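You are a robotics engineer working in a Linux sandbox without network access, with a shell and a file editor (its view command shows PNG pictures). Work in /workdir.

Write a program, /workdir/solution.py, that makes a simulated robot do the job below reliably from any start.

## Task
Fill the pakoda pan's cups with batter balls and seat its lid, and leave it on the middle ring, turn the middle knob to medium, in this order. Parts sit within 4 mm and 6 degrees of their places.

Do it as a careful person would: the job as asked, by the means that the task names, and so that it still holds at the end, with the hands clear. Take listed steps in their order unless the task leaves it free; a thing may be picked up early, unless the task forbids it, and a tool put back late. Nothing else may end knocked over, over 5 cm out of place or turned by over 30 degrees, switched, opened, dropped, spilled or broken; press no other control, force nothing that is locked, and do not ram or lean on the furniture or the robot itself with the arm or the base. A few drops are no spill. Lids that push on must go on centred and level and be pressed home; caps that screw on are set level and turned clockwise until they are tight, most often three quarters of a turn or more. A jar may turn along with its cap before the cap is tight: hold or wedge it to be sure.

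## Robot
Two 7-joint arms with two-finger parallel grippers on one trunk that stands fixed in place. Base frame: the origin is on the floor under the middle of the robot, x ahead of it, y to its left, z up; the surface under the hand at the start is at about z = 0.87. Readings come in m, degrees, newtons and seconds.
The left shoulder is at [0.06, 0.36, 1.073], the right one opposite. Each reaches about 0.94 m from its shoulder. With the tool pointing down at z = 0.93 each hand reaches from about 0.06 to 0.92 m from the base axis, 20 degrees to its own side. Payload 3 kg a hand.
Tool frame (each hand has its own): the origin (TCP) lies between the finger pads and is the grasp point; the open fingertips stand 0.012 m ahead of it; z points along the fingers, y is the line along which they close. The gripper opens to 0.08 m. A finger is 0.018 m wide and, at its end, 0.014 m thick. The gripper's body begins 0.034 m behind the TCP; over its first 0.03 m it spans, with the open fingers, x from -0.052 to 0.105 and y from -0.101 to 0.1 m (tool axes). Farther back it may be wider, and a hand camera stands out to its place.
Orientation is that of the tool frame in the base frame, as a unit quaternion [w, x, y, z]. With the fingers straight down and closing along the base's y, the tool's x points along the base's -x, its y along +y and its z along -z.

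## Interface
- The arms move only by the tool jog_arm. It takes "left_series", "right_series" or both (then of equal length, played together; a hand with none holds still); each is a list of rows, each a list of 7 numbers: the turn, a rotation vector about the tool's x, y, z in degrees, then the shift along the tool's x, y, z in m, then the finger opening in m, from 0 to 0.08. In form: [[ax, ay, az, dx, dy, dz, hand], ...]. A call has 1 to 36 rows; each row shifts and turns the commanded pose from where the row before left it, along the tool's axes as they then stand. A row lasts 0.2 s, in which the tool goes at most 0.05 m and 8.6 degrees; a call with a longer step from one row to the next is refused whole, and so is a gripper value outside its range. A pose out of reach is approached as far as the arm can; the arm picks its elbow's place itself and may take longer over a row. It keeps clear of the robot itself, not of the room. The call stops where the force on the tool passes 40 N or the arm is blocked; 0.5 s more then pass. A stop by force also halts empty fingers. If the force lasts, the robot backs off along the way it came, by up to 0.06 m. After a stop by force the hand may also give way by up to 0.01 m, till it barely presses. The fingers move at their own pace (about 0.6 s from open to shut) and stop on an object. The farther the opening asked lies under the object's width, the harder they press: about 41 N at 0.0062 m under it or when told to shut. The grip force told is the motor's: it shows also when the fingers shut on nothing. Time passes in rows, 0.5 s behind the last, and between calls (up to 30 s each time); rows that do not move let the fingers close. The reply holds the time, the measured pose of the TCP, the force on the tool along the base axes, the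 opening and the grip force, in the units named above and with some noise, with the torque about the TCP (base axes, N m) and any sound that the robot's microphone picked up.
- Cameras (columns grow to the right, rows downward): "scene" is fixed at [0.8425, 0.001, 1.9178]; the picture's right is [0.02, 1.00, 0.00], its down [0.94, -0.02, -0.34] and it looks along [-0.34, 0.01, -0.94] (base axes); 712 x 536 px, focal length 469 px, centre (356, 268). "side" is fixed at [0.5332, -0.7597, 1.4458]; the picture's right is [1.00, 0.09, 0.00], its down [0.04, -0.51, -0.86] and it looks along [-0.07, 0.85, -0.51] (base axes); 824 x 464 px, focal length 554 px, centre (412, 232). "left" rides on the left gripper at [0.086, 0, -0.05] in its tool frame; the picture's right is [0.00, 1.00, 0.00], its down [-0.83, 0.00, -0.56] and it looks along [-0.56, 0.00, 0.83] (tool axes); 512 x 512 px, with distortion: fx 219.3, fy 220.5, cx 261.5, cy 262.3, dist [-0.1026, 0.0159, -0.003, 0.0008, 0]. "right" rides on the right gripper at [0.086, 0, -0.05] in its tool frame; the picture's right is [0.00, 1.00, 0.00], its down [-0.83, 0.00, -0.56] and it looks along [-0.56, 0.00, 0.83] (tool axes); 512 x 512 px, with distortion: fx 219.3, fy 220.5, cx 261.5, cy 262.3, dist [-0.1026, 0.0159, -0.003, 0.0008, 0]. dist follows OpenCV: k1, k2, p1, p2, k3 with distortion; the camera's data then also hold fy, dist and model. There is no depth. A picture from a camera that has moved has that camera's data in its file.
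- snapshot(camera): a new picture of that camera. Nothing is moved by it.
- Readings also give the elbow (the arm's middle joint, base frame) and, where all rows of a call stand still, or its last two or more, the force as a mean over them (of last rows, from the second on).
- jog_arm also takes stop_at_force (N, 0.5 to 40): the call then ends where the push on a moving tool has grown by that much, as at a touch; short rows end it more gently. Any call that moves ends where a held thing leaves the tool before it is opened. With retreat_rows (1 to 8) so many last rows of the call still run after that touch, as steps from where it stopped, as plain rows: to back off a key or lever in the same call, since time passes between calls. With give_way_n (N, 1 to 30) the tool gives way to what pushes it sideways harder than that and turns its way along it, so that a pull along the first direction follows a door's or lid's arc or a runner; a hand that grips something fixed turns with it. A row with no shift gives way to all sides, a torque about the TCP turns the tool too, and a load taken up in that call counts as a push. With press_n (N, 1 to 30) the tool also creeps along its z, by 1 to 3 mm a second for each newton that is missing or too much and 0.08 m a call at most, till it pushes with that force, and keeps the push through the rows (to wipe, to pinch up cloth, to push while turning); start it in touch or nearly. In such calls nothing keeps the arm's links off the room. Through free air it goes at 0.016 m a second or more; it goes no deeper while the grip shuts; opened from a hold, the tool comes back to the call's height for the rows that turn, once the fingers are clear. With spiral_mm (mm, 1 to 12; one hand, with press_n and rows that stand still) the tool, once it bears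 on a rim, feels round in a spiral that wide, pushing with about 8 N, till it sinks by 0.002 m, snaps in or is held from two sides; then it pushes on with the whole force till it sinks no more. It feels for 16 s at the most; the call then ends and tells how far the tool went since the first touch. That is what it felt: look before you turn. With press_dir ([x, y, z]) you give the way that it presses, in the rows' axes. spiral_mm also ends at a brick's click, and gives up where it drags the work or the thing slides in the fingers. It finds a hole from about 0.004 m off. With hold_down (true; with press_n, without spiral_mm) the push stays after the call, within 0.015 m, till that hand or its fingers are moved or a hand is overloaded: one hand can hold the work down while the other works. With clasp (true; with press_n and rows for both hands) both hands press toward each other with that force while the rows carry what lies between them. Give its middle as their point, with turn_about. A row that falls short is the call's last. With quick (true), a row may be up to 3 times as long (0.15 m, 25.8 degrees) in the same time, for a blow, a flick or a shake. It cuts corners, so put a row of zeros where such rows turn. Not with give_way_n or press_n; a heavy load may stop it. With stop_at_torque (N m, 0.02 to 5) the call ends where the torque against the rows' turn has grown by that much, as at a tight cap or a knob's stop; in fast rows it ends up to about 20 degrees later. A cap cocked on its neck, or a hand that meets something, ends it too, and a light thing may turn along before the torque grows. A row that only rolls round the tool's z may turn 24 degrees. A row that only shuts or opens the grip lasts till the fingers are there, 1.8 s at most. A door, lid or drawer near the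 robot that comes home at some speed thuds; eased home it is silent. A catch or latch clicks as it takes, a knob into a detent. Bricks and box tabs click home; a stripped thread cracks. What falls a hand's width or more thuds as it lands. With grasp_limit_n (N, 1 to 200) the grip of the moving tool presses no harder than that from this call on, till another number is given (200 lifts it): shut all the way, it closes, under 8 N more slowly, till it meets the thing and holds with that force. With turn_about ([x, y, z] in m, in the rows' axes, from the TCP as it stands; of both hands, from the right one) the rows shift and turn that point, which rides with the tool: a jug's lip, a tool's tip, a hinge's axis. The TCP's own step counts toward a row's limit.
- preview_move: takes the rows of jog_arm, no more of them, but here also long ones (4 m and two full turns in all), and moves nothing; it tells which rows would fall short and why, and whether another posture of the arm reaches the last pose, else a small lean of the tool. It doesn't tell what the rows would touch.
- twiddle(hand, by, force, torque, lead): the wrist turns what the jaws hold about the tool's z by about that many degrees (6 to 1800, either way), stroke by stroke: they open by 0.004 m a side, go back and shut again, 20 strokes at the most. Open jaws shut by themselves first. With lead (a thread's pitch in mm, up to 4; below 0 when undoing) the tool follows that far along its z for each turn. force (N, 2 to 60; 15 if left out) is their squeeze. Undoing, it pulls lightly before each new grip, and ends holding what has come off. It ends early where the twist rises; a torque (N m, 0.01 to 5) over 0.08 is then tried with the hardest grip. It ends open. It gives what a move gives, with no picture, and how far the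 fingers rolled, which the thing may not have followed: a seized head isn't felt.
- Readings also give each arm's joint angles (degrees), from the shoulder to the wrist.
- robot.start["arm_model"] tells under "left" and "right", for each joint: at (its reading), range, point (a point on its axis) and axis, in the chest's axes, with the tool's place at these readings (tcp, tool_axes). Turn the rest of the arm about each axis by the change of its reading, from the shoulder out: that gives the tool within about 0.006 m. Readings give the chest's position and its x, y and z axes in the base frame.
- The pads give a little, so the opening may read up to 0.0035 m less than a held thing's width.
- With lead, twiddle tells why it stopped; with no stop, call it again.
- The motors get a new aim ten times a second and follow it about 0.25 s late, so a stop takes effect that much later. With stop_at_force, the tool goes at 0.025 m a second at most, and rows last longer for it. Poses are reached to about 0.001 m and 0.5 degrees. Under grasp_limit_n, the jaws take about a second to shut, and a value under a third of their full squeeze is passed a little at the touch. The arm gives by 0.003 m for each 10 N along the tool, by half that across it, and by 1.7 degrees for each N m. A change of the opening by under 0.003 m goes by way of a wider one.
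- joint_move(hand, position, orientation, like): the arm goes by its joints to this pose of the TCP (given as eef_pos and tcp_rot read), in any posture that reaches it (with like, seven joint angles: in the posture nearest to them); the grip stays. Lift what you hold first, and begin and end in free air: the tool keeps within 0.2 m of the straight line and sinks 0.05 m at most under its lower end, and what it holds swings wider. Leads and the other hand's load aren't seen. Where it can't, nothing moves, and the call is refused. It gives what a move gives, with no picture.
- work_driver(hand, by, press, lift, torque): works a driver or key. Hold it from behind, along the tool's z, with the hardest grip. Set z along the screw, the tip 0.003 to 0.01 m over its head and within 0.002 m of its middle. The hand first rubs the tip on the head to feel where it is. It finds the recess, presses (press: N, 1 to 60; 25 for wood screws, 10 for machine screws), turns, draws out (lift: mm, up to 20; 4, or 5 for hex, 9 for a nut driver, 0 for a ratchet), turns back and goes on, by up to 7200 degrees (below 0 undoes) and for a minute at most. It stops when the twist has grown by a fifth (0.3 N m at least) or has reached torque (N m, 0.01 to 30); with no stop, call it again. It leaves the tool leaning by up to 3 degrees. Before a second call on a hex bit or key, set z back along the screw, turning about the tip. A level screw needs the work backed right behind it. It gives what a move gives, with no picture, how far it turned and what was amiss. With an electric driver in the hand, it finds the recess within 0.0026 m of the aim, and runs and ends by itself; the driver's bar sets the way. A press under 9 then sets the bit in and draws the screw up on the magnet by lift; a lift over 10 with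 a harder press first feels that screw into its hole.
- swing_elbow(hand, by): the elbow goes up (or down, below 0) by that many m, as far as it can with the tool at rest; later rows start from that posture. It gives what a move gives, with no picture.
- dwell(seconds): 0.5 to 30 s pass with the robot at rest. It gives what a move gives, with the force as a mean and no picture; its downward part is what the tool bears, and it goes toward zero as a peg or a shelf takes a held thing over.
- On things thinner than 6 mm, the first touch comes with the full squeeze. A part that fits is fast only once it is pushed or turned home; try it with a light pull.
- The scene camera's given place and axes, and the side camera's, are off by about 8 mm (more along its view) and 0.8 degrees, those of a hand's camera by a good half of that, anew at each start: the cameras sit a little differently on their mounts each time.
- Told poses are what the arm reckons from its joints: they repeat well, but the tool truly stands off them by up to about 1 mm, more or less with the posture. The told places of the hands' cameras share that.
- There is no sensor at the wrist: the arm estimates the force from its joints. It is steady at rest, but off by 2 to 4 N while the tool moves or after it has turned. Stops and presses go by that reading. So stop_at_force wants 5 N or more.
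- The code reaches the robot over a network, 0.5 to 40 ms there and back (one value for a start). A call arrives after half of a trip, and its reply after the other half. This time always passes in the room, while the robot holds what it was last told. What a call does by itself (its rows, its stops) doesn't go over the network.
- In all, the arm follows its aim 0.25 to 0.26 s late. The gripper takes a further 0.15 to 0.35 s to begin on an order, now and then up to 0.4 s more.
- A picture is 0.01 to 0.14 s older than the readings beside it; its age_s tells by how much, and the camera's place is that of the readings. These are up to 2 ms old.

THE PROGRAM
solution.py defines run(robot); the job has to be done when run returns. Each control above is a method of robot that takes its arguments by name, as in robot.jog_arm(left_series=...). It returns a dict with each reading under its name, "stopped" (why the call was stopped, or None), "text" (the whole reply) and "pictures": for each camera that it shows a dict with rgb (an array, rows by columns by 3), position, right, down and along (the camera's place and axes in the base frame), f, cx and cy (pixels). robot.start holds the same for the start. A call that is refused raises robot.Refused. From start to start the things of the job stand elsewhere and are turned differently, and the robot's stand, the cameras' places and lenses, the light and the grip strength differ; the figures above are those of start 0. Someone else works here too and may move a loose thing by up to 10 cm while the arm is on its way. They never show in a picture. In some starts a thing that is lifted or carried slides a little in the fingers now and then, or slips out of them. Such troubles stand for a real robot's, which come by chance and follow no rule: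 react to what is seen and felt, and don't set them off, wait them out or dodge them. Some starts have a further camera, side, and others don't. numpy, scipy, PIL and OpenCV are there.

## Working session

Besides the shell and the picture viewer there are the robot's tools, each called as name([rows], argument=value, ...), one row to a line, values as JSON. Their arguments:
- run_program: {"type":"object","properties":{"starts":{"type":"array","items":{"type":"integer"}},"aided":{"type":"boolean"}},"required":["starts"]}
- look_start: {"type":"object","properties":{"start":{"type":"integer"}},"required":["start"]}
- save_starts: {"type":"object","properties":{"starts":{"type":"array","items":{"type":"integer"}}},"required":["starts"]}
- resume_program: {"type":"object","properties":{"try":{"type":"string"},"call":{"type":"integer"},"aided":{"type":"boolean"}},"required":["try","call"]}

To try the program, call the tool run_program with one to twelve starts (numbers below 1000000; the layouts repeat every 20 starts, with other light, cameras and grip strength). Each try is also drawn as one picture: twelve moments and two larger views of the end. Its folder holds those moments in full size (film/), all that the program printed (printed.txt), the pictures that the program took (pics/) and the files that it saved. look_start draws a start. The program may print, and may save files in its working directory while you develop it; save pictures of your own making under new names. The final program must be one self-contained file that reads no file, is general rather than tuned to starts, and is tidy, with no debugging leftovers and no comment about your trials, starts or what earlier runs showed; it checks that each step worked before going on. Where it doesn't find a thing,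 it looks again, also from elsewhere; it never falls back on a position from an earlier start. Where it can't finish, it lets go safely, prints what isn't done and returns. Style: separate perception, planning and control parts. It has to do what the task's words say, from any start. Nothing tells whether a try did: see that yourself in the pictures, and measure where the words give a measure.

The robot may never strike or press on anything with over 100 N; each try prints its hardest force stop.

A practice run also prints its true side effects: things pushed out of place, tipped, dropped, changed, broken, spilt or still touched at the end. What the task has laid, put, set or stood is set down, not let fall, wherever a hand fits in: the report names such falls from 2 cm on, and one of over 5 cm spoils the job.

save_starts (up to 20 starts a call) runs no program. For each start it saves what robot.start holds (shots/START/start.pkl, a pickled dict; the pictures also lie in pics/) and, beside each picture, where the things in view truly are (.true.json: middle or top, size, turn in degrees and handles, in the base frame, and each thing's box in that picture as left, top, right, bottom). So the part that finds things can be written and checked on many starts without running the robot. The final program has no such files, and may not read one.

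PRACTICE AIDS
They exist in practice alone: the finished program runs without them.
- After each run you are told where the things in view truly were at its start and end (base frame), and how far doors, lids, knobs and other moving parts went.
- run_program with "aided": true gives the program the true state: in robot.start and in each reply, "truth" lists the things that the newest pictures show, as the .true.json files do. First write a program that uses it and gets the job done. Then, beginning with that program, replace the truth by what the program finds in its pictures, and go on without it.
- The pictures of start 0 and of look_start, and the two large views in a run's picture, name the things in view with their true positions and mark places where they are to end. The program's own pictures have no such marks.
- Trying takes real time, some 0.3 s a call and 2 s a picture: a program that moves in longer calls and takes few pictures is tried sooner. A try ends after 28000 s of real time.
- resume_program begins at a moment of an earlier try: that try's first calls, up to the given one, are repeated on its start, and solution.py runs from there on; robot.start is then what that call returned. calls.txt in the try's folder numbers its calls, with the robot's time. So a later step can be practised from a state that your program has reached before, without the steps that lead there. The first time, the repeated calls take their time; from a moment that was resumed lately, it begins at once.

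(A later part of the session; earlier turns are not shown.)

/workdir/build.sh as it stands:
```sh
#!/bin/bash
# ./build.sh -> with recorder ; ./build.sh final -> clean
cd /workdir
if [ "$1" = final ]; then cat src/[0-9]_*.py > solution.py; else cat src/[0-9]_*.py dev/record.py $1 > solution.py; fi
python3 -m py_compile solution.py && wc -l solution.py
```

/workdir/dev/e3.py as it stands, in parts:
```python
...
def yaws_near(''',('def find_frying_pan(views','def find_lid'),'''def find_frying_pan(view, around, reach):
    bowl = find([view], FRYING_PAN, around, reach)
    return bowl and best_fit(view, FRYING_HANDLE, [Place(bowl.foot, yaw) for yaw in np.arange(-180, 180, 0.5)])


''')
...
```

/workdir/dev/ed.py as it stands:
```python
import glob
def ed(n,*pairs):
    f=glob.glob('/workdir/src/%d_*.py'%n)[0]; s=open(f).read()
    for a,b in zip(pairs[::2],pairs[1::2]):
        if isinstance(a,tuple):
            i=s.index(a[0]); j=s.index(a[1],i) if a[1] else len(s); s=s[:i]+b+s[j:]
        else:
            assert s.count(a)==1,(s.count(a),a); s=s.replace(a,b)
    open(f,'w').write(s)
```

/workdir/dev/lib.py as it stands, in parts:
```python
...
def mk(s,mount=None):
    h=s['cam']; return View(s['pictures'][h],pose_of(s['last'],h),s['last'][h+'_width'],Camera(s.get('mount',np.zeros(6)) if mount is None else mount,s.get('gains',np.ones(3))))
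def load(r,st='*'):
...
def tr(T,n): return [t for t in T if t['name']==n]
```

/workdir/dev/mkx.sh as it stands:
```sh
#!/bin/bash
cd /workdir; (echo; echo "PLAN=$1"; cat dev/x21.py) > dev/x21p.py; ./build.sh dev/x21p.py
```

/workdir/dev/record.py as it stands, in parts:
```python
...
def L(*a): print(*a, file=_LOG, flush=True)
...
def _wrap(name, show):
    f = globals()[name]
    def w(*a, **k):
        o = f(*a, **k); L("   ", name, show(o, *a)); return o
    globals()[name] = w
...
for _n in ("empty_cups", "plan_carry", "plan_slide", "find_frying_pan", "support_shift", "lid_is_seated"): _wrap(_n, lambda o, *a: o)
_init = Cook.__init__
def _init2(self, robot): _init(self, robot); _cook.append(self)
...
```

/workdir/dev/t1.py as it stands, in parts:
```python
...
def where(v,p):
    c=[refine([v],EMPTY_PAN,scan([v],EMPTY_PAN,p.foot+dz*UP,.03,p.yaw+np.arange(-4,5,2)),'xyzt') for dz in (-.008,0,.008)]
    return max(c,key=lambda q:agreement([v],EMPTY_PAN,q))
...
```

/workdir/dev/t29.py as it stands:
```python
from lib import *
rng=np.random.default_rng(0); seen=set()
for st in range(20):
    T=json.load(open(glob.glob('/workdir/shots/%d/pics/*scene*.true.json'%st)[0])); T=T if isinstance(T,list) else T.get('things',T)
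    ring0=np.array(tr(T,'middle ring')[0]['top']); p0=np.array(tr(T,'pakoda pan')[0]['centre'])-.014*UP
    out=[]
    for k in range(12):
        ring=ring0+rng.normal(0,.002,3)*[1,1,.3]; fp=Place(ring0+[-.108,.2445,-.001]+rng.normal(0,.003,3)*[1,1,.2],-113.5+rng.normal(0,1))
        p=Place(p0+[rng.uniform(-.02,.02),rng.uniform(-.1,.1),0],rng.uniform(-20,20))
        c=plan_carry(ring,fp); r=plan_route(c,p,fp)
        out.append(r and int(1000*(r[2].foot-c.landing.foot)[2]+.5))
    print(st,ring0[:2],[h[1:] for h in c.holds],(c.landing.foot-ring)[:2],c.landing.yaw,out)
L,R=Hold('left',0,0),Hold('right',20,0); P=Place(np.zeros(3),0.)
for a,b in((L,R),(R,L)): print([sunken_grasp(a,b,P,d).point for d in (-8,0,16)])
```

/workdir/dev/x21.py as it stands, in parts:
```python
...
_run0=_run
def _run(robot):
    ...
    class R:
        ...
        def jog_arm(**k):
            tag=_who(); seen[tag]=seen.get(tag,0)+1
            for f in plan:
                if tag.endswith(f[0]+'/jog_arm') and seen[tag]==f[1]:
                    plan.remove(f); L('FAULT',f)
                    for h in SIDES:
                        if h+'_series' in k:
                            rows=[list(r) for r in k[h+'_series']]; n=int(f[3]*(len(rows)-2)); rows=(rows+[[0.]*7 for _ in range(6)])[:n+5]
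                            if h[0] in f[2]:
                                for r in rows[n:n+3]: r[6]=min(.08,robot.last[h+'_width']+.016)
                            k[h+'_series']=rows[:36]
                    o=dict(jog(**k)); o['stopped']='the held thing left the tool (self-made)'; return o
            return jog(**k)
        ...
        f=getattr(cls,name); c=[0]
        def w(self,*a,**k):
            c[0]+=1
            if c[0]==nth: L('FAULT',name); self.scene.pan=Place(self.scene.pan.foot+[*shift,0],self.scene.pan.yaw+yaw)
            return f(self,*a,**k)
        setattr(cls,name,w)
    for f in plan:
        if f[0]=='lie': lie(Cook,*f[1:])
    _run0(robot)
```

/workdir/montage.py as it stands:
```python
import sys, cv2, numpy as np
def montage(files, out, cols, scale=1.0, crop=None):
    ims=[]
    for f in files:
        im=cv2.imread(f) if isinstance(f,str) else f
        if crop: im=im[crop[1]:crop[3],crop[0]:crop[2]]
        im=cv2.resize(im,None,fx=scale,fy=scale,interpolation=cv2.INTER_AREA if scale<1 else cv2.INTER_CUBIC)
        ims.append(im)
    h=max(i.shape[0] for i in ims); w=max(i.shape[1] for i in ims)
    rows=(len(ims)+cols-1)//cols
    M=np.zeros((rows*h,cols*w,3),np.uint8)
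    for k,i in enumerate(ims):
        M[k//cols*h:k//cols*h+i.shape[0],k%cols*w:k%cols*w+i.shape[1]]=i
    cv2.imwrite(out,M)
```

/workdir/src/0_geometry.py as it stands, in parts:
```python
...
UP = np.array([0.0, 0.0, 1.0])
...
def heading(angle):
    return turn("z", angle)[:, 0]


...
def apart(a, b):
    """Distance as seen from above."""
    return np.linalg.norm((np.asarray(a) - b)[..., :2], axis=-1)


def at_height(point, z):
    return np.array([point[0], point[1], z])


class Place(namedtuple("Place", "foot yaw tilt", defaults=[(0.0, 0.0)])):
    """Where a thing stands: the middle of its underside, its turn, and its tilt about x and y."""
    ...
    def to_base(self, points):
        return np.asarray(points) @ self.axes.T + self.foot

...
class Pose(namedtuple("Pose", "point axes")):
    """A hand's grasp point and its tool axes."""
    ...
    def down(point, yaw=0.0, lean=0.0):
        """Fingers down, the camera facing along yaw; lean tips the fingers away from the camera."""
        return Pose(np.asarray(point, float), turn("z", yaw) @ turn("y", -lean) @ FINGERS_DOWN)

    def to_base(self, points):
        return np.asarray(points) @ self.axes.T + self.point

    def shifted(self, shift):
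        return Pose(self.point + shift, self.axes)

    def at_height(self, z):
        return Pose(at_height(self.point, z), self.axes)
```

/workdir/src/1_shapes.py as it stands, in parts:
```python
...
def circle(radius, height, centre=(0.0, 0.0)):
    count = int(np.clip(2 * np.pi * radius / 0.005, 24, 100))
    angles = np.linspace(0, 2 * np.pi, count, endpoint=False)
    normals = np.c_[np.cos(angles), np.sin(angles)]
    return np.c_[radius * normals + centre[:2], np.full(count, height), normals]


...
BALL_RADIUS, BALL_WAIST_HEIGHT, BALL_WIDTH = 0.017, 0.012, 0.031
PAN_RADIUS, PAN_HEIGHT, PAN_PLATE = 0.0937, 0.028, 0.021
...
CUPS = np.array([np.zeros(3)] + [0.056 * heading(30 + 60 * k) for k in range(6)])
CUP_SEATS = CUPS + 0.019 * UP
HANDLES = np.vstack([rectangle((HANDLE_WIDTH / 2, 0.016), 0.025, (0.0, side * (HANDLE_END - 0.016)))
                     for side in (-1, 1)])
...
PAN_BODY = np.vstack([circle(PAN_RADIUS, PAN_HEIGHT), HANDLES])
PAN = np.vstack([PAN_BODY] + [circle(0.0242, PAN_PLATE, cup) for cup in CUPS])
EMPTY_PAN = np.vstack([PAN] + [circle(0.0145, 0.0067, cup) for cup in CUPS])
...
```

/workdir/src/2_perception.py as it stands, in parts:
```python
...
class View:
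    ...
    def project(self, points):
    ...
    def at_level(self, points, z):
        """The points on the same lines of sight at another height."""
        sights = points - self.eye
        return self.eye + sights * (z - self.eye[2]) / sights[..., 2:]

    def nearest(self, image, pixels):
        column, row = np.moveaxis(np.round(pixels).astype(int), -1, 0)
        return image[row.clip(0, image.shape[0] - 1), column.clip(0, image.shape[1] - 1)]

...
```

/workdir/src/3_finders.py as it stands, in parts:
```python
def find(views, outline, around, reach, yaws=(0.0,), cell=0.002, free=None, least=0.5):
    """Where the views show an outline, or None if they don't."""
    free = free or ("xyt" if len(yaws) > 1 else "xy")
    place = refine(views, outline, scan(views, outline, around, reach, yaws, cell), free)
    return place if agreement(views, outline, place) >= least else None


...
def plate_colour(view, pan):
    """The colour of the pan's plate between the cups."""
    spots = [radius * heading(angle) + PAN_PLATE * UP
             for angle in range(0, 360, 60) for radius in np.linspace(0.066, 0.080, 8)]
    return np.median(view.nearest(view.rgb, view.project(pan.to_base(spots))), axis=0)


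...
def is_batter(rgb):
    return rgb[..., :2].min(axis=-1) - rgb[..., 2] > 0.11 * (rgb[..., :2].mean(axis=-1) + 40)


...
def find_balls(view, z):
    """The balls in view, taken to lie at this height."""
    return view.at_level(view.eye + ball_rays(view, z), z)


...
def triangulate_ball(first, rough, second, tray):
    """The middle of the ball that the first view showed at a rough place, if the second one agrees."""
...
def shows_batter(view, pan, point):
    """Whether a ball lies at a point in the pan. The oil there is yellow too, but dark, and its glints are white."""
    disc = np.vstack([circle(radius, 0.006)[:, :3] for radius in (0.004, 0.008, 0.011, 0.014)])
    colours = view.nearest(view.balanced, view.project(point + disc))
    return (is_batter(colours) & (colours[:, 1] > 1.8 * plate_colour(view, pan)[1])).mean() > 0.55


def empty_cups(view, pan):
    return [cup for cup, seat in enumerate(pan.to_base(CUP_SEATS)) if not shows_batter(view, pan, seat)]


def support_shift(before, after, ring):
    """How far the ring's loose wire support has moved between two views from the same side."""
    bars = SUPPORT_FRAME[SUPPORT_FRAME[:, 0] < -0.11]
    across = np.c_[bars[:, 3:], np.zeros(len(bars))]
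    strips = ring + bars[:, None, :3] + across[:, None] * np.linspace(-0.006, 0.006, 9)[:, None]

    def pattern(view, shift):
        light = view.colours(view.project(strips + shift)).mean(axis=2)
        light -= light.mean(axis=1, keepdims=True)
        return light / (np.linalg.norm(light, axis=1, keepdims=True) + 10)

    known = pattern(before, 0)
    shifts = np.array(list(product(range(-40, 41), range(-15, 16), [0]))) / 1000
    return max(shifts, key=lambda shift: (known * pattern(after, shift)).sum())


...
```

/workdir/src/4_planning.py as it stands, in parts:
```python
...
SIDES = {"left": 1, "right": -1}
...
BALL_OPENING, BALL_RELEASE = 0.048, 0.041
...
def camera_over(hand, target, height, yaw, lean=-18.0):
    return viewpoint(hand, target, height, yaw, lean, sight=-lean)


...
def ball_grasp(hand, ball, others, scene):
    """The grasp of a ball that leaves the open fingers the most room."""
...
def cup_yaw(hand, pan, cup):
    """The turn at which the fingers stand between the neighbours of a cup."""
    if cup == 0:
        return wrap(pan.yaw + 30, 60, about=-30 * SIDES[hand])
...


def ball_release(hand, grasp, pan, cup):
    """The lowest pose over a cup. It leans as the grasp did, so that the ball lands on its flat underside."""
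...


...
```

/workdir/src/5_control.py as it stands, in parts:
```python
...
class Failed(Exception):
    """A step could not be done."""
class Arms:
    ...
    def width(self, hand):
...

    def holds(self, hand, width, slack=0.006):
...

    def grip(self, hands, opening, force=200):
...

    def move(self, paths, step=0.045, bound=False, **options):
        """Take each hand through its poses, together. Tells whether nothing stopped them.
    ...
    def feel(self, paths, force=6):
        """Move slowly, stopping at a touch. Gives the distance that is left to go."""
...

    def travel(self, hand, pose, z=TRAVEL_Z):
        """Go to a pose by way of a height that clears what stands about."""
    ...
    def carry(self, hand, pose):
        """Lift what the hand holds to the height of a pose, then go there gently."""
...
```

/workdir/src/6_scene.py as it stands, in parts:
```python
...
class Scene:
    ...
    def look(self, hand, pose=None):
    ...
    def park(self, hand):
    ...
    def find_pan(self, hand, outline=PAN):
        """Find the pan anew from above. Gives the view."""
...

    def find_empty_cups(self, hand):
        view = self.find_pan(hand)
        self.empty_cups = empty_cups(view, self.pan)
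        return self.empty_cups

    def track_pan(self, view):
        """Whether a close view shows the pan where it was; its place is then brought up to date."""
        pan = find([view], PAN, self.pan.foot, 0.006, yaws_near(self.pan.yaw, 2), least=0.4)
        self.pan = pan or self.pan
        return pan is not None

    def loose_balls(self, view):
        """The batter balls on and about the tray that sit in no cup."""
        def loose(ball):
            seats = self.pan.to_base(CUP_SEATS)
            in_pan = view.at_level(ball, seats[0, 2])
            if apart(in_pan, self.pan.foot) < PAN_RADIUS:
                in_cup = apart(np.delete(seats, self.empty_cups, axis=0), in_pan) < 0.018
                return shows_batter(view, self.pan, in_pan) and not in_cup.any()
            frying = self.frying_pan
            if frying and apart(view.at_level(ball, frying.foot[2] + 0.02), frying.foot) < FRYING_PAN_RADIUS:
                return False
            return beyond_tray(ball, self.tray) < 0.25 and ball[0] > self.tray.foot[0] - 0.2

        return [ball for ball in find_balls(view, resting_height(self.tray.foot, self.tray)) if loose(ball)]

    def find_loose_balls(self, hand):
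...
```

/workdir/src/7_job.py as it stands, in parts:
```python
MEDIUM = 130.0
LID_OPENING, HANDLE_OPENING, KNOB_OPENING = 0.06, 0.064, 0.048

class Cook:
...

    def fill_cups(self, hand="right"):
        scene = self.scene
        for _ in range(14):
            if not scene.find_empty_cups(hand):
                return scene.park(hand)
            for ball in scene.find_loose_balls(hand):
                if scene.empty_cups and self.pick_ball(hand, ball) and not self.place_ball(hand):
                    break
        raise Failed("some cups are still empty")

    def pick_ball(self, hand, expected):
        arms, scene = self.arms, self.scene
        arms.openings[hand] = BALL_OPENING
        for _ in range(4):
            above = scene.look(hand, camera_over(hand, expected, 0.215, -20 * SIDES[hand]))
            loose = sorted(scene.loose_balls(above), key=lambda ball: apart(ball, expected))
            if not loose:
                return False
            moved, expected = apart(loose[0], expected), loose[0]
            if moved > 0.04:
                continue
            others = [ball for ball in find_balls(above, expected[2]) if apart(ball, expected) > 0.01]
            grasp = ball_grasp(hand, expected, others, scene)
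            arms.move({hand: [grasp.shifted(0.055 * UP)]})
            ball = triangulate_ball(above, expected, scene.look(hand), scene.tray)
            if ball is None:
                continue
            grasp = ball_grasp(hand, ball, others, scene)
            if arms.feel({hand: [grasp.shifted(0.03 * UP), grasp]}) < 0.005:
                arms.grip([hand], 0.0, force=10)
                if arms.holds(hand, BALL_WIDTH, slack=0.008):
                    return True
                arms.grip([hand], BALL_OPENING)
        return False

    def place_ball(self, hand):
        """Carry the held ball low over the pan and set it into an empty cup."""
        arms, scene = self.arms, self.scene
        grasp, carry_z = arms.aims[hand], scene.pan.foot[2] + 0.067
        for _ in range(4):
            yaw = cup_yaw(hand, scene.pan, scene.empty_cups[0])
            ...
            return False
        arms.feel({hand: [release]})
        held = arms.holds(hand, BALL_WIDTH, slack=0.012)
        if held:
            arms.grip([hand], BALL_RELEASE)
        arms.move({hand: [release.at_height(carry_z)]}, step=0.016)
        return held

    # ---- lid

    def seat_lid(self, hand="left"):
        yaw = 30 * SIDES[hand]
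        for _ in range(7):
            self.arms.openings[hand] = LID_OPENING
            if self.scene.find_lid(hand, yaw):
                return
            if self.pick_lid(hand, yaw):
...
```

View /workdir/v/a.png

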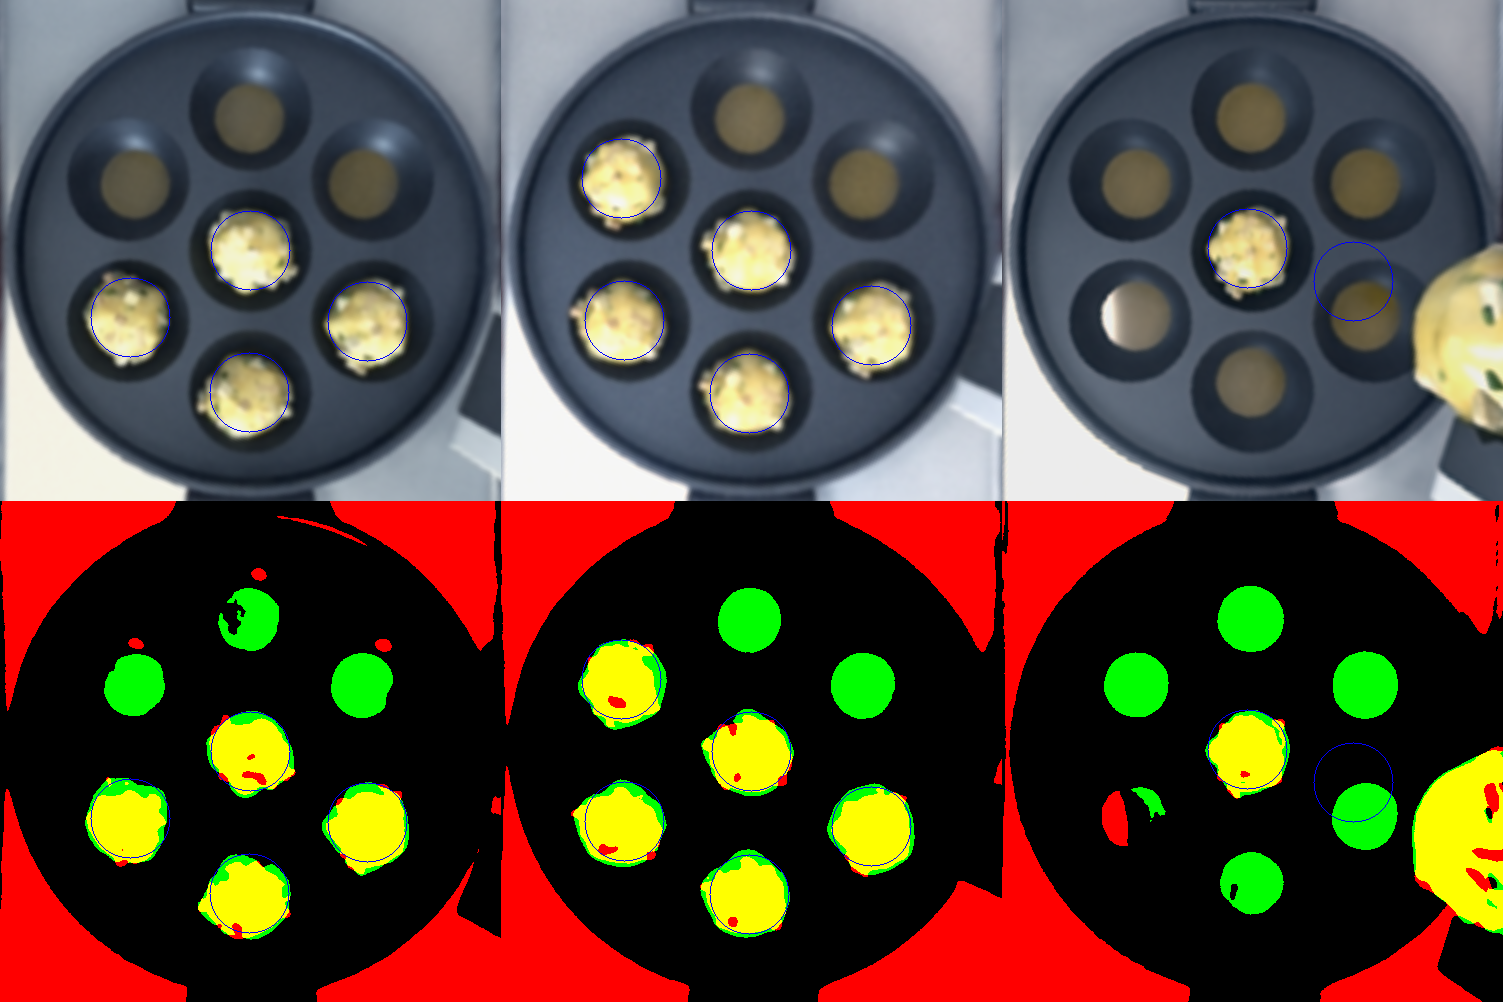

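```bash
cd /workdir/dev && cat > t35.py <<'E'
from lib import *
def balls_in_pan(view, pan, R=16, pen=.5, lo=1.0, hi=1.5, soft=1):
    steps = np.arange(-100, 101) / 1000
    spots = np.dstack([*np.meshgrid(steps, steps), np.full((len(steps),) * 2, CUP_SEATS[0, 2])])
    colours = view.nearest(view.balanced, view.project(pan.to_base(spots)))
    light=colours[..., 1]/plate_colour(view, pan)[1]
    batter = ndimage.binary_fill_holes(is_batter(colours)) * np.clip((light-lo)/(hi-lo),0,1) * (apart(spots, 0) < PAN_RADIUS)
    off_cups = apart(spots[..., None, :], CUPS).min(axis=-1)
    disc = np.clip((R - 1000*apart(spots, 0))/soft+.5,0,1)[75:-75,75:-75]; disc/=disc.sum()
    worth = batter*(1.0 +pen+ (off_cups > 0.025)) -pen
    balls = []
    while True:
        merit = cv2.filter2D(worth, -1, disc)
        best = np.unravel_index(merit.argmax(), merit.shape)
        if merit[best] < 0.2:
            return balls,merit[best]
        near=apart(spots, spots[best]) < BALL_RADIUS + 0.003
        worth[near] = worth[near].clip(None,0)
        ball = pan.to_base(spots[best])
        if shows_batter(view,pan,ball): balls.append((view.at_level(ball, ball[2] + 0.016 * (off_cups[best] > 0.010)),merit[best]))
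D=[]
for r,st,i,s in pickle.load(open('tops.pkl','rb')):
    v=mk(s); t=tr(s['truth'],'pakoda pan')[0]; tp=Place(np.array(t['centre'])-0.014*UP,t['yaw']+90)
    pan=find([v],PAN,tp.foot,0.006,yaws_near(tp.yaw,4),least=0.6)
    if pan and (r,st,i)!=(17,10,21): D.append((r,st,i,s,v,tp,pan))
for kw in eval(sys.argv[1]):
  A=[];rest=[];big=[]
  for r,st,i,s,v,tp,pan in D:
    seats=pan.to_base(CUP_SEATS); ts=Place(tp.foot,pan.yaw).to_base(CUP_SEATS)
    B=np.array([b['centre'] for b in tr(s['truth'],'batter ball')]).reshape(-1,3); B=B[apart(B,tp.foot)<0.09]
    F,m=balls_in_pan(v,pan,**kw); rest.append(m)
    if len(F)!=len(B): print('count',r,st,i,len(F),len(B))
    for f,m in F[:len(B)]:
        b=B[apart(B,f).argmin()]; c=apart(seats,f).argmin()
        e,tt=(f-seats[c])[:2]*1000,(b-ts[c])[:2]*1000
        A.append([*(e-tt),np.hypot(*e),np.hypot(*tt),m])
        if max(A[-1][2:4])>3.6: big.append('%.1f/%.1f'%tuple(A[-1][2:4]))
  A=np.array(A); N=A[A[:,3]<5]; print(kw,N.mean(0)[:2],N.std(0)[:2],np.sort(A[:,4])[:3],np.sort(rest)[-2:],'\n   ',*big)
E
python3 t35.py "[dict(lo=1,hi=1.5),dict(lo=.8,hi=1.2),dict(lo=.8,hi=1.2,soft=4),dict(lo=1,hi=1.5,soft=5),dict(lo=1,hi=1.01,soft=5),dict(lo=1.2,hi=1.21,soft=5),dict(lo=1.2,hi=1.21,soft=5,R=17)]"
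```

```text
{'lo': 1, 'hi': 1.5} [-0.1287  0.7512] [0.9453 0.8782] [0.5155 0.5591 0.7253] [0.1539 0.1729] 
    5.0/5.0 4.0/3.1 3.6/1.9 3.6/1.1 3.9/2.3 2.7/3.7 4.6/2.4 2.5/3.7 4.0/2.4 4.6/6.4 4.6/6.4 35.8/36.7 34.6/36.4 22.2/23.7 19.5/20.0 5.0/4.3 5.0/5.8
{'lo': 0.8, 'hi': 1.2} [-0.1291  0.7163] [0.932  0.8763] [0.5456 0.6066 0.7642] [0.183  0.1985] 
    6.0/5.0 3.6/1.9 3.9/2.3 2.7/3.7 3.6/2.4 2.5/3.7 3.6/2.4 4.6/6.4 4.6/6.4 35.8/36.7 34.6/36.4 22.7/23.7 20.4/20.0 5.1/4.3 5.0/5.8
{'lo': 0.8, 'hi': 1.2, 'soft': 4} [-0.1486  0.7555] [0.8987 0.8832] [0.5159 0.5397 0.7352] [0.1951 0.1986] 
    5.0/5.0 3.6/1.9 3.9/2.3 2.7/3.7 4.6/2.4 2.7/3.7 3.6/2.4 4.5/6.4 4.5/6.4 35.8/36.7 35.8/36.4 22.7/23.7 19.5/20.0 5.0/4.3 5.0/5.8
{'lo': 1, 'hi': 1.5, 'soft': 5} [-0.1484  0.8101] [0.9479 0.9135] [0.4914 0.5125 0.6792] [0.1486 0.1674] 
    5.0/5.0 3.6/1.9 3.6/1.1 3.9/2.3 2.7/3.7 4.6/2.4 2.7/3.7 4.0/2.4 4.5/6.4 4.5/6.4 35.3/36.7 35.5/36.4 22.7/23.7 19.5/20.0 5.0/4.3 5.0/5.8
{'lo': 1, 'hi': 1.01, 'soft': 5} [-0.1289  0.7457] [0.9162 0.8888] [0.5033 0.5258 0.7213] [0.1283 0.1956] 
    5.0/5.0 3.6/1.9 3.6/1.1 3.9/2.3 2.7/3.7 4.6/2.4 2.7/3.7 3.6/2.4 4.5/6.4 4.5/6.4 35.3/36.7 35.8/36.4 22.7/23.7 19.5/20.0 5.0/4.3 5.0/5.8
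{'lo': 1.2, 'hi': 1.21, 'soft': 5} [-0.1286  0.7702] [0.9381 0.916 ] [0.4948 0.5156 0.6931] [0.1858 0.1904] 
    5.0/5.0 3.6/1.9 3.9/2.3 2.7/3.7 4.6/2.4 2.7/3.7 3.6/2.4 4.5/6.4 4.5/6.4 35.3/36.7 35.5/36.4 22.7/23.7 19.5/20.0 5.0/4.3 5.0/5.8
{'lo': 1.2, 'hi': 1.21, 'soft': 5, 'R': 17} [-0.1287  0.7705] [0.9249 0.9231] [0.3948 0.4285 0.6274] [0.196 0.196] 
    5.0/5.0 3.6/1.9 3.6/1.1 3.9/2.3 2.7/3.7 4.6/2.4 2.7/3.7 4.0/1.9 3.6/2.4 4.5/6.4 4.5/6.4 35.3/36.7 35.5/36.4 21.5/23.7 18.6/20.0 5.0/4.3 4.2/5.8
```

```bash
cd /workdir/dev && python3 - <<'E'
from ed import ed
ed(3,('def empty_cups(view, pan):','def support_shift'),'''def off_cups(points, pan):
    """How far points lie from the nearest cup's middle."""
    return apart(points[..., None, :], pan.to_base(CUPS)).min(axis=-1)


def balls_in_pan(view, pan):
    """The balls that a view from above shows in the pan, overlapping or not; the farthest from a cup comes first."""
    steps = np.arange(-100, 101) / 1000
    grid = np.dstack([*np.meshgrid(steps, steps), np.full((len(steps),) * 2, SEAT_HEIGHT)])
    spots = pan.to_base(grid)
    colours = view.nearest(view.balanced, view.project(spots))
    batter = is_batter(colours) & (colours[..., 1] > plate_colour(view, pan)[1]) & (apart(grid, 0) < PAN_RADIUS)
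    worth = np.where(ndimage.binary_fill_holes(batter), 1.0 + (off_cups(spots, pan) > CUP_RADIUS), -0.5)
    disc = apart(grid, 0)[80:-80, 80:-80] < BALL_RADIUS - 0.001
    balls = []
    while (cover := cv2.filter2D(worth, -1, disc / disc.sum())).max() > 0.3:
        spot = spots[np.unravel_index(cover.argmax(), cover.shape)]
        worth[(worth > 0) & (apart(spots, spot) < BALL_RADIUS + 0.003)] = 0
        if shows_batter(view, pan, spot):
            height = SEAT_HEIGHT if off_cups(spot, pan) < CUP_PLAY else PAN_PLATE + BALL_WAIST_HEIGHT
            balls.append(view.at_level(spot, pan.foot[2] + height))
    return sorted(balls, key=lambda ball: -off_cups(ball, pan))


def empty_cups(balls, pan):
    return [cup for cup, middle in enumerate(pan.to_base(CUPS)) if all(apart(ball, middle) > CUP_PLAY for ball in balls)]


''')
ed(1,'CUP_SEATS = CUPS + 0.019 * UP\n','CUP_RADIUS, CUP_PLAY, SEAT_HEIGHT = 0.0242, 0.011, 0.018\n','circle(0.0242, PAN_PLATE, cup)','circle(CUP_RADIUS, PAN_PLATE, cup)')
ed(6,('    def find_empty_cups','    def track_pan'),'''    def look_into_pan(self, hand):
        """Note which cups are empty. Gives the balls in the pan, the worst placed first."""
        view = self.find_pan(hand)
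        balls = balls_in_pan(view, self.pan)
        self.empty_cups = empty_cups(balls, self.pan)
        return balls

''',('    def loose_balls','            frying = self.frying_pan'),'''    def loose_balls(self, view):
        """The batter balls on and about the tray that lie in neither pan."""
        def loose(ball):
            if apart(view.at_level(ball, self.pan.foot[2] + PAN_PLATE), self.pan.foot) < PAN_RADIUS:
                return False
''')
ed(7,('    def fill_cups','    # ---- lid'),'''    def fill_cups(self, hand="right"):
        """Balls that lie badly in the pan are put right before any more are brought."""
        scene = self.scene
        self.arms.openings[hand] = BALL_OPENING
        corrections = 0
        for _ in range(20):
            balls = scene.look_into_pan(hand)
            worst = off_cups(balls[0], scene.pan) if balls else 0.0
            if worst > (TOLERANCE if corrections < 6 else CUP_PLAY):
                corrections += 1
                self.reseat_ball(hand, *balls)
            elif scene.empty_cups:
                self.bring_balls(hand)
            else:
                if worst > TOLERANCE:
                    print(f"Not done: centring every ball (one lies {1000 * worst:.0f} mm off its cup's middle).")
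                return scene.park(hand)
        raise Failed("some cups are still empty")

    def bring_balls(self, hand):
        for ball in self.scene.find_loose_balls(hand):
            if self.scene.empty_cups and self.pick_ball(hand, ball) and not self.place_ball(hand):
                return

    def reseat_ball(self, hand, ball, *others):
        scene = self.scene
        scene.empty_cups = empty_cups(others, scene.pan)
        grasp = ball_grasp(hand, ball, others, scene)
        self.arms.openings[hand] = BALL_OPENING
        self.arms.travel(hand, grasp.shifted(0.03 * UP))
        if scene.empty_cups and self.take_ball(hand, grasp):
            self.place_ball(hand)

    def pick_ball(self, hand, expected):
        """Take the loose ball that lies nearest to where one is expected, once two views agree on it."""
        arms, scene = self.arms, self.scene
        arms.openings[hand] = BALL_OPENING
        for _ in range(4):
            above = scene.look(hand, camera_over(hand, expected, 0.215, -20 * SIDES[hand]))
            loose = sorted(scene.loose_balls(above), key=lambda ball: apart(ball, expected))
            if not loose:
                return False
            moved, expected = apart(loose[0], expected), loose[0]
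            if moved > 0.04:
                continue
            others = [ball for ball in find_balls(above, expected[2]) if apart(ball, expected) > 0.01]
            arms.move({hand: [ball_grasp(hand, expected, others, scene).shifted(0.055 * UP)]})
            ball = triangulate_ball(above, expected, scene.look(hand), scene.tray)
            if ball is not None and self.take_ball(hand, ball_grasp(hand, ball, others, scene)):
                return True
        return False

    def take_ball(self, hand, grasp):
        if self.arms.feel({hand: [grasp.shifted(0.03 * UP), grasp]}) > 0.005:
            return False
        self.arms.grip([hand], 0.0, force=10)
        if self.arms.holds(hand, BALL_WIDTH, slack=0.008):
            return True
        self.arms.grip([hand], BALL_OPENING)
        return False

    def place_ball(self, hand):
        """Carry the held ball low over the pan and set it into an empty cup. Tells whether it got there."""
        arms, scene = self.arms, self.scene
        grasp, carry_z = arms.aims[hand], scene.pan.foot[2] + 0.067
        for _ in range(4):
            yaw = cup_yaw(hand, scene.pan, scene.empty_cups[0])
            arms.carry(hand, Pose.down(at_height(scene.pan.foot + 0.05 * heading(yaw), carry_z), yaw))
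            if not arms.holds(hand, BALL_WIDTH, slack=0.012):
                return False
            if scene.track_pan(scene.look(hand)):
                break
            scene.look_into_pan(hand)
            if not scene.empty_cups:
                raise Failed("no cup is free for the ball in the hand")
        else:
            raise Failed("the pan isn't to be seen under the ball")
        release = ball_release(hand, grasp, scene.pan, scene.empty_cups.pop(0))
        if not arms.move({hand: [release.at_height(carry_z)]}):
            if arms.holds(hand, BALL_WIDTH, slack=0.012):
                raise Failed("the hand can't bring the ball over its cup")
            return False
        arms.feel({hand: [release]})
        held = arms.holds(hand, BALL_WIDTH, slack=0.012)
        if held:
            arms.grip([hand], BALL_RELEASE)
        arms.move({hand: [release.at_height(carry_z)]}, step=0.016)
        return held

''','MEDIUM = 130.0\n','TOLERANCE = 0.004\nMEDIUM = 130.0\n')
E
python3 --version; grep -h -B1 "left the" /workdir/runs/015_start{2,13}/log.txt /workdir/runs/013_start6/log.txt | cut -c1-200; grep -h "!!" /workdir/runs/01[2-5]_*/log.txt | cut -c1-220 | head -20
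```

```text
Python 3.13.15
105 180.7 fill_cups/place_ball/carry right 14 [0.3969, -0.129, 0.9406] F [-0.9, -0.4, 0.3] w 0.0176 0.0
  !! 105 fill_cups/place_ball/carry {'stopped': 'stopped in row 7 (right hand): the held thing left the tool; the commanded pose is now the measured one', 'stopped in row 7 (right hand)': 'the held th
--
85 152.1 fill_cups/place_ball/carry right 11 [0.3903, -0.0279, 0.9406] F [2.5, -4.1, -1.4] w 0.0152 0.0
  !! 85 fill_cups/place_ball/carry {'stopped': 'stopped in row 7 (right hand): the held thing left the tool; the commanded pose is now the measured one', 'stopped in row 7 (right hand)': 'the held thi
--
96 170.2 fill_cups/place_ball/carry right 11 [0.4454, 0.1031, 0.941] F [-1.5, 0.1, -2.2] w 0.019 0.1
  !! 96 fill_cups/place_ball/carry {'stopped': 'stopped in row 10 (right hand): the held thing left the tool; the commanded pose is now the measured one', 'stopped in row 10 (right hand)': 'the held t
--
49 92.2 fill_cups/place_ball right 11 [0.4624, -0.1072, 0.9413] F [0.3, 0.8, -1.0] w 0.0063 0.1
  !! 49 fill_cups/place_ball {'stopped': 'stopped in row 7 (right hand): the held thing left the tool; the commanded pose is now the measured one', 'stopped in row 7 (right hand)': 'the held thing lef
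--
108 187.9 fill_cups/place_ball right 16 [0.4515, -0.1713, 0.9399] F [-0.4, -0.9, -1.0] w 0.0109 0.1
  !! 108 fill_cups/place_ball {'stopped': 'stopped in row 9 (right hand): the held thing left the tool; the commanded pose is now the measured one', 'stopped in row 9 (right hand)': 'the held thing le
--
119 205.9 fill_cups/place_ball right 14 [0.4503, -0.1671, 0.9412] F [0.1, 0.7, -0.3] w 0.0135 0.0
  !! 119 fill_cups/place_ball {'stopped': 'stopped in row 7 (right hand): the held thing left the tool; the commanded pose is now the measured one', 'stopped in row 7 (right hand)': 'the held thing le
  !! 49 fill_cups/place_ball {'stopped': 'stopped in row 7 (right hand): the held thing left the tool; the commanded pose is now the measured one', 'stopped in row 7 (right hand)': 'the held thing left the tool; the comm
  !! 108 fill_cups/place_ball {'stopped': 'stopped in row 9 (right hand): the held thing left the tool; the commanded pose is now the measured one', 'stopped in row 9 (right hand)': 'the held thing left the tool; the com
  !! 119 fill_cups/place_ball {'stopped': 'stopped in row 7 (right hand): the held thing left the tool; the commanded pose is now the measured one', 'stopped in row 7 (right hand)': 'the held thing left the tool; the com
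  !! 85 fill_cups/place_ball/carry {'stopped': 'stopped in row 7 (right hand): the held thing left the tool; the commanded pose is now the measured one', 'stopped in row 7 (right hand)': 'the held thing left the tool; th
  !! 96 fill_cups/place_ball/carry {'stopped': 'stopped in row 10 (right hand): the held thing left the tool; the commanded pose is now the measured one', 'stopped in row 10 (right hand)': 'the held thing left the tool; 
  !! 127 seat_lid/put_lid/feel {'stopped': "stopped in row 6 (left hand): the force on the tool changed by as much as was asked; the commanded pose now lies on the row's line, as far along as the tool got", 'stopped in r
  !! 127 seat_lid/put_lid/feel {'stopped': "stopped in row 7 (left hand): the force on the tool changed by as much as was asked; the commanded pose now lies on the row's line, as far along as the tool got", 'stopped in r
  !! 105 fill_cups/place_ball/carry {'stopped': 'stopped in row 7 (right hand): the held thing left the tool; the commanded pose is now the measured one', 'stopped in row 7 (right hand)': 'the held thing left the tool; t
  !! 127 seat_lid/put_lid/feel {'stopped': "stopped in row 9 (left hand): the force on the tool changed by as much as was asked; the commanded pose now lies on the row's line, as far along as the tool got", 'stopped in r
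  !! 107 fill_cups/pick_ball/feel {'stopped': "stopped in row 15 (right hand): the force on the tool changed by as much as was asked; the commanded pose now lies on the row's line, as far along as the tool got", 'stopped
```

```bash
cd /workdir/dev && grep -h -B3 "pan.*left the" /workdir/runs/0*_start15/log.txt | cut -c1-200 | head; python3 - <<'E'
from ed import ed
ed(5,'''        return abs(self.width(hand) - width) < slack
''','''        lost = f"({hand} hand): the held thing left" in (self.readings["stopped"] or "")
        return abs(self.width(hand) - width) < slack and not lost
''')
ed(4,'np.r_[start.foot[0], corner[1:]]','np.r_[start.foot[0] + 0.012, corner[1:]]')
ed(7,'start.foot[0] + 0.015 or','start.foot[0] + 0.02 or')
E
sed -i 's/rng.uniform(-.02,.02)/rng.uniform(-.004,.004)/; s/for st in range(20)/for st in (11,9,8,7,14,19)/' t29.py; python3 t29.py
```

```text
155 302.7 move_pan/carry_pan/lead_pan left 34 [0.5772, 0.2309, 1.0249] F [-2.2, -2.4, -3.7] w 0.0521 27.9
155 302.7 move_pan/carry_pan/lead_pan right 34 [0.5772, 0.0056, 1.0254] F [-0.9, 0.0, 0.7] w 0.0 19.9
       [('ring', [0.794, 0.104, 0.916], -90.0, None), (' pan', [0.576, 0.136, 0.969], -91.0, 26), (' lid', [0.575, 0.118, 1.001], -91.0, 26)]
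  !! 155 move_pan/carry_pan/lead_pan {'stopped': 'the held thing left the tool (self-made)'}
--
184 384.0 move_pan/carry_pan/lead_pan left 34 [0.3759, 0.252, 1.026] F [3.7, -0.1, -5.4] w 0.0521 27.9
184 384.0 move_pan/carry_pan/lead_pan right 34 [0.375, 0.0237, 1.0239] F [2.7, -1.1, -0.6] w 0.0 19.1
       [('ring', [0.794, 0.104, 0.916], -90.0, None), (' pan', [0.374, 0.171, 0.953], -92.0, 38), (' lid', [0.373, 0.147, 0.981], -92.0, 38)]
  !! 184 move_pan/carry_pan/lead_pan {'stopped': 'stopped in row 8 (right hand): the held thing left the tool; the commanded pose is now the measured one', 'stopped in row 8 (right hand)': 'the held t
11 [0.794 0.054] [(0, 0), (20, 0)] [ 0. -0.] 0 [25, 25, 25, 25, 25, 25, 25, 25, 25, 25, 25, 25]
9 [0.794 0.004] [(0, 0), (20, 0)] [ 0. -0.] 0 [25, 25, 25, 25, 25, 25, 25, 25, 25, 25, 20, 25]
8 [0.794 0.154] [(0, 0), (20, 0)] [ 0. -0.] -5 [25, 25, 20, 25, 25, 25, 25, 25, 25, 25, 25, 25]
7 [ 0.844 -0.046] [(-10, 13), (20, 0)] [-0.015  0.01 ] 0 [35, 35, 30, 40, 35, 35, 35, 40, 35, 35, 40, 40]
14 [ 0.844 -0.046] [(0, 9), (20, 9)] [ 0. -0.] 10 [35, 35, 35, 40, 35, 45, 45, 35, 35, 35, 45, 30]
19 [0.894 0.104] [(-10, 13), (20, 5)] [-0.04  -0.015] -10 [20, 25, 20, 20, 20, 20, 20, 25, 25, 20, 20, 20]
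[array([-0.    ,  0.1078,  0.0526]), array([0.    , 0.11  , 0.0211]), array([-0.    ,  0.1013, -0.0414])]
[array([-0.    , -0.1145,  0.0524]), array([-0.    , -0.1167,  0.0208]), array([-0.    , -0.1078, -0.0417])]
```

```bash
cd /workdir/dev && python3 - <<'E'
s=open('x21.py').read()
s=s.replace("o['stopped']='the held thing left the tool (self-made)'","o['stopped']='self-made (%s hand): the held thing left the tool'%{'l':'left','r':'right'}[f[2][0]]")
s=s.replace("    _run0(robot)","""    global ball_release
    br=ball_release; cnt=[0]
    def ball_release(*a):
        cnt[0]+=1; o=br(*a)
        for f in plan:
            if f[:2]==('off',cnt[0]): L('FAULT',f); o=o.shifted([*f[2],0])
        return o
    _run0(robot)""")
open('x21.py','w').write(s)
s=open('record.py').read()
s=s.replace('_init = Cook','''_wrap("balls_in_pan", lambda o, v, pan: [round(1000 * float(off_cups(b, pan)), 1) for b in o]); _wrap("plan_route", lambda o, *a: o and [p.foot for p in o])
_init = Cook''')
open('record.py','w').write(s)
E
./mkx.sh "{1:[('off',2,(.006,0)),('off',7,(0,-.006))],7:[('off',1,(0,.006)),('off',4,(-.005,.004))],11:[('place_ball/carry',6,'r',.85)],19:[('place_ball',5,'r',.3)],9:[('carry_pan/lead_pan',1,'r',.75)],16:[('carry_pan/lead_pan',1,'l',.9)],12:[('carry_pan/lead_pan',2,'r',.2)],5:[('carry_pan/lead_pan',2,'l',.5)],4:[('put_lid/carry',1,'l',.6)],0:[]}"
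```

```text
1492 solution.py
```

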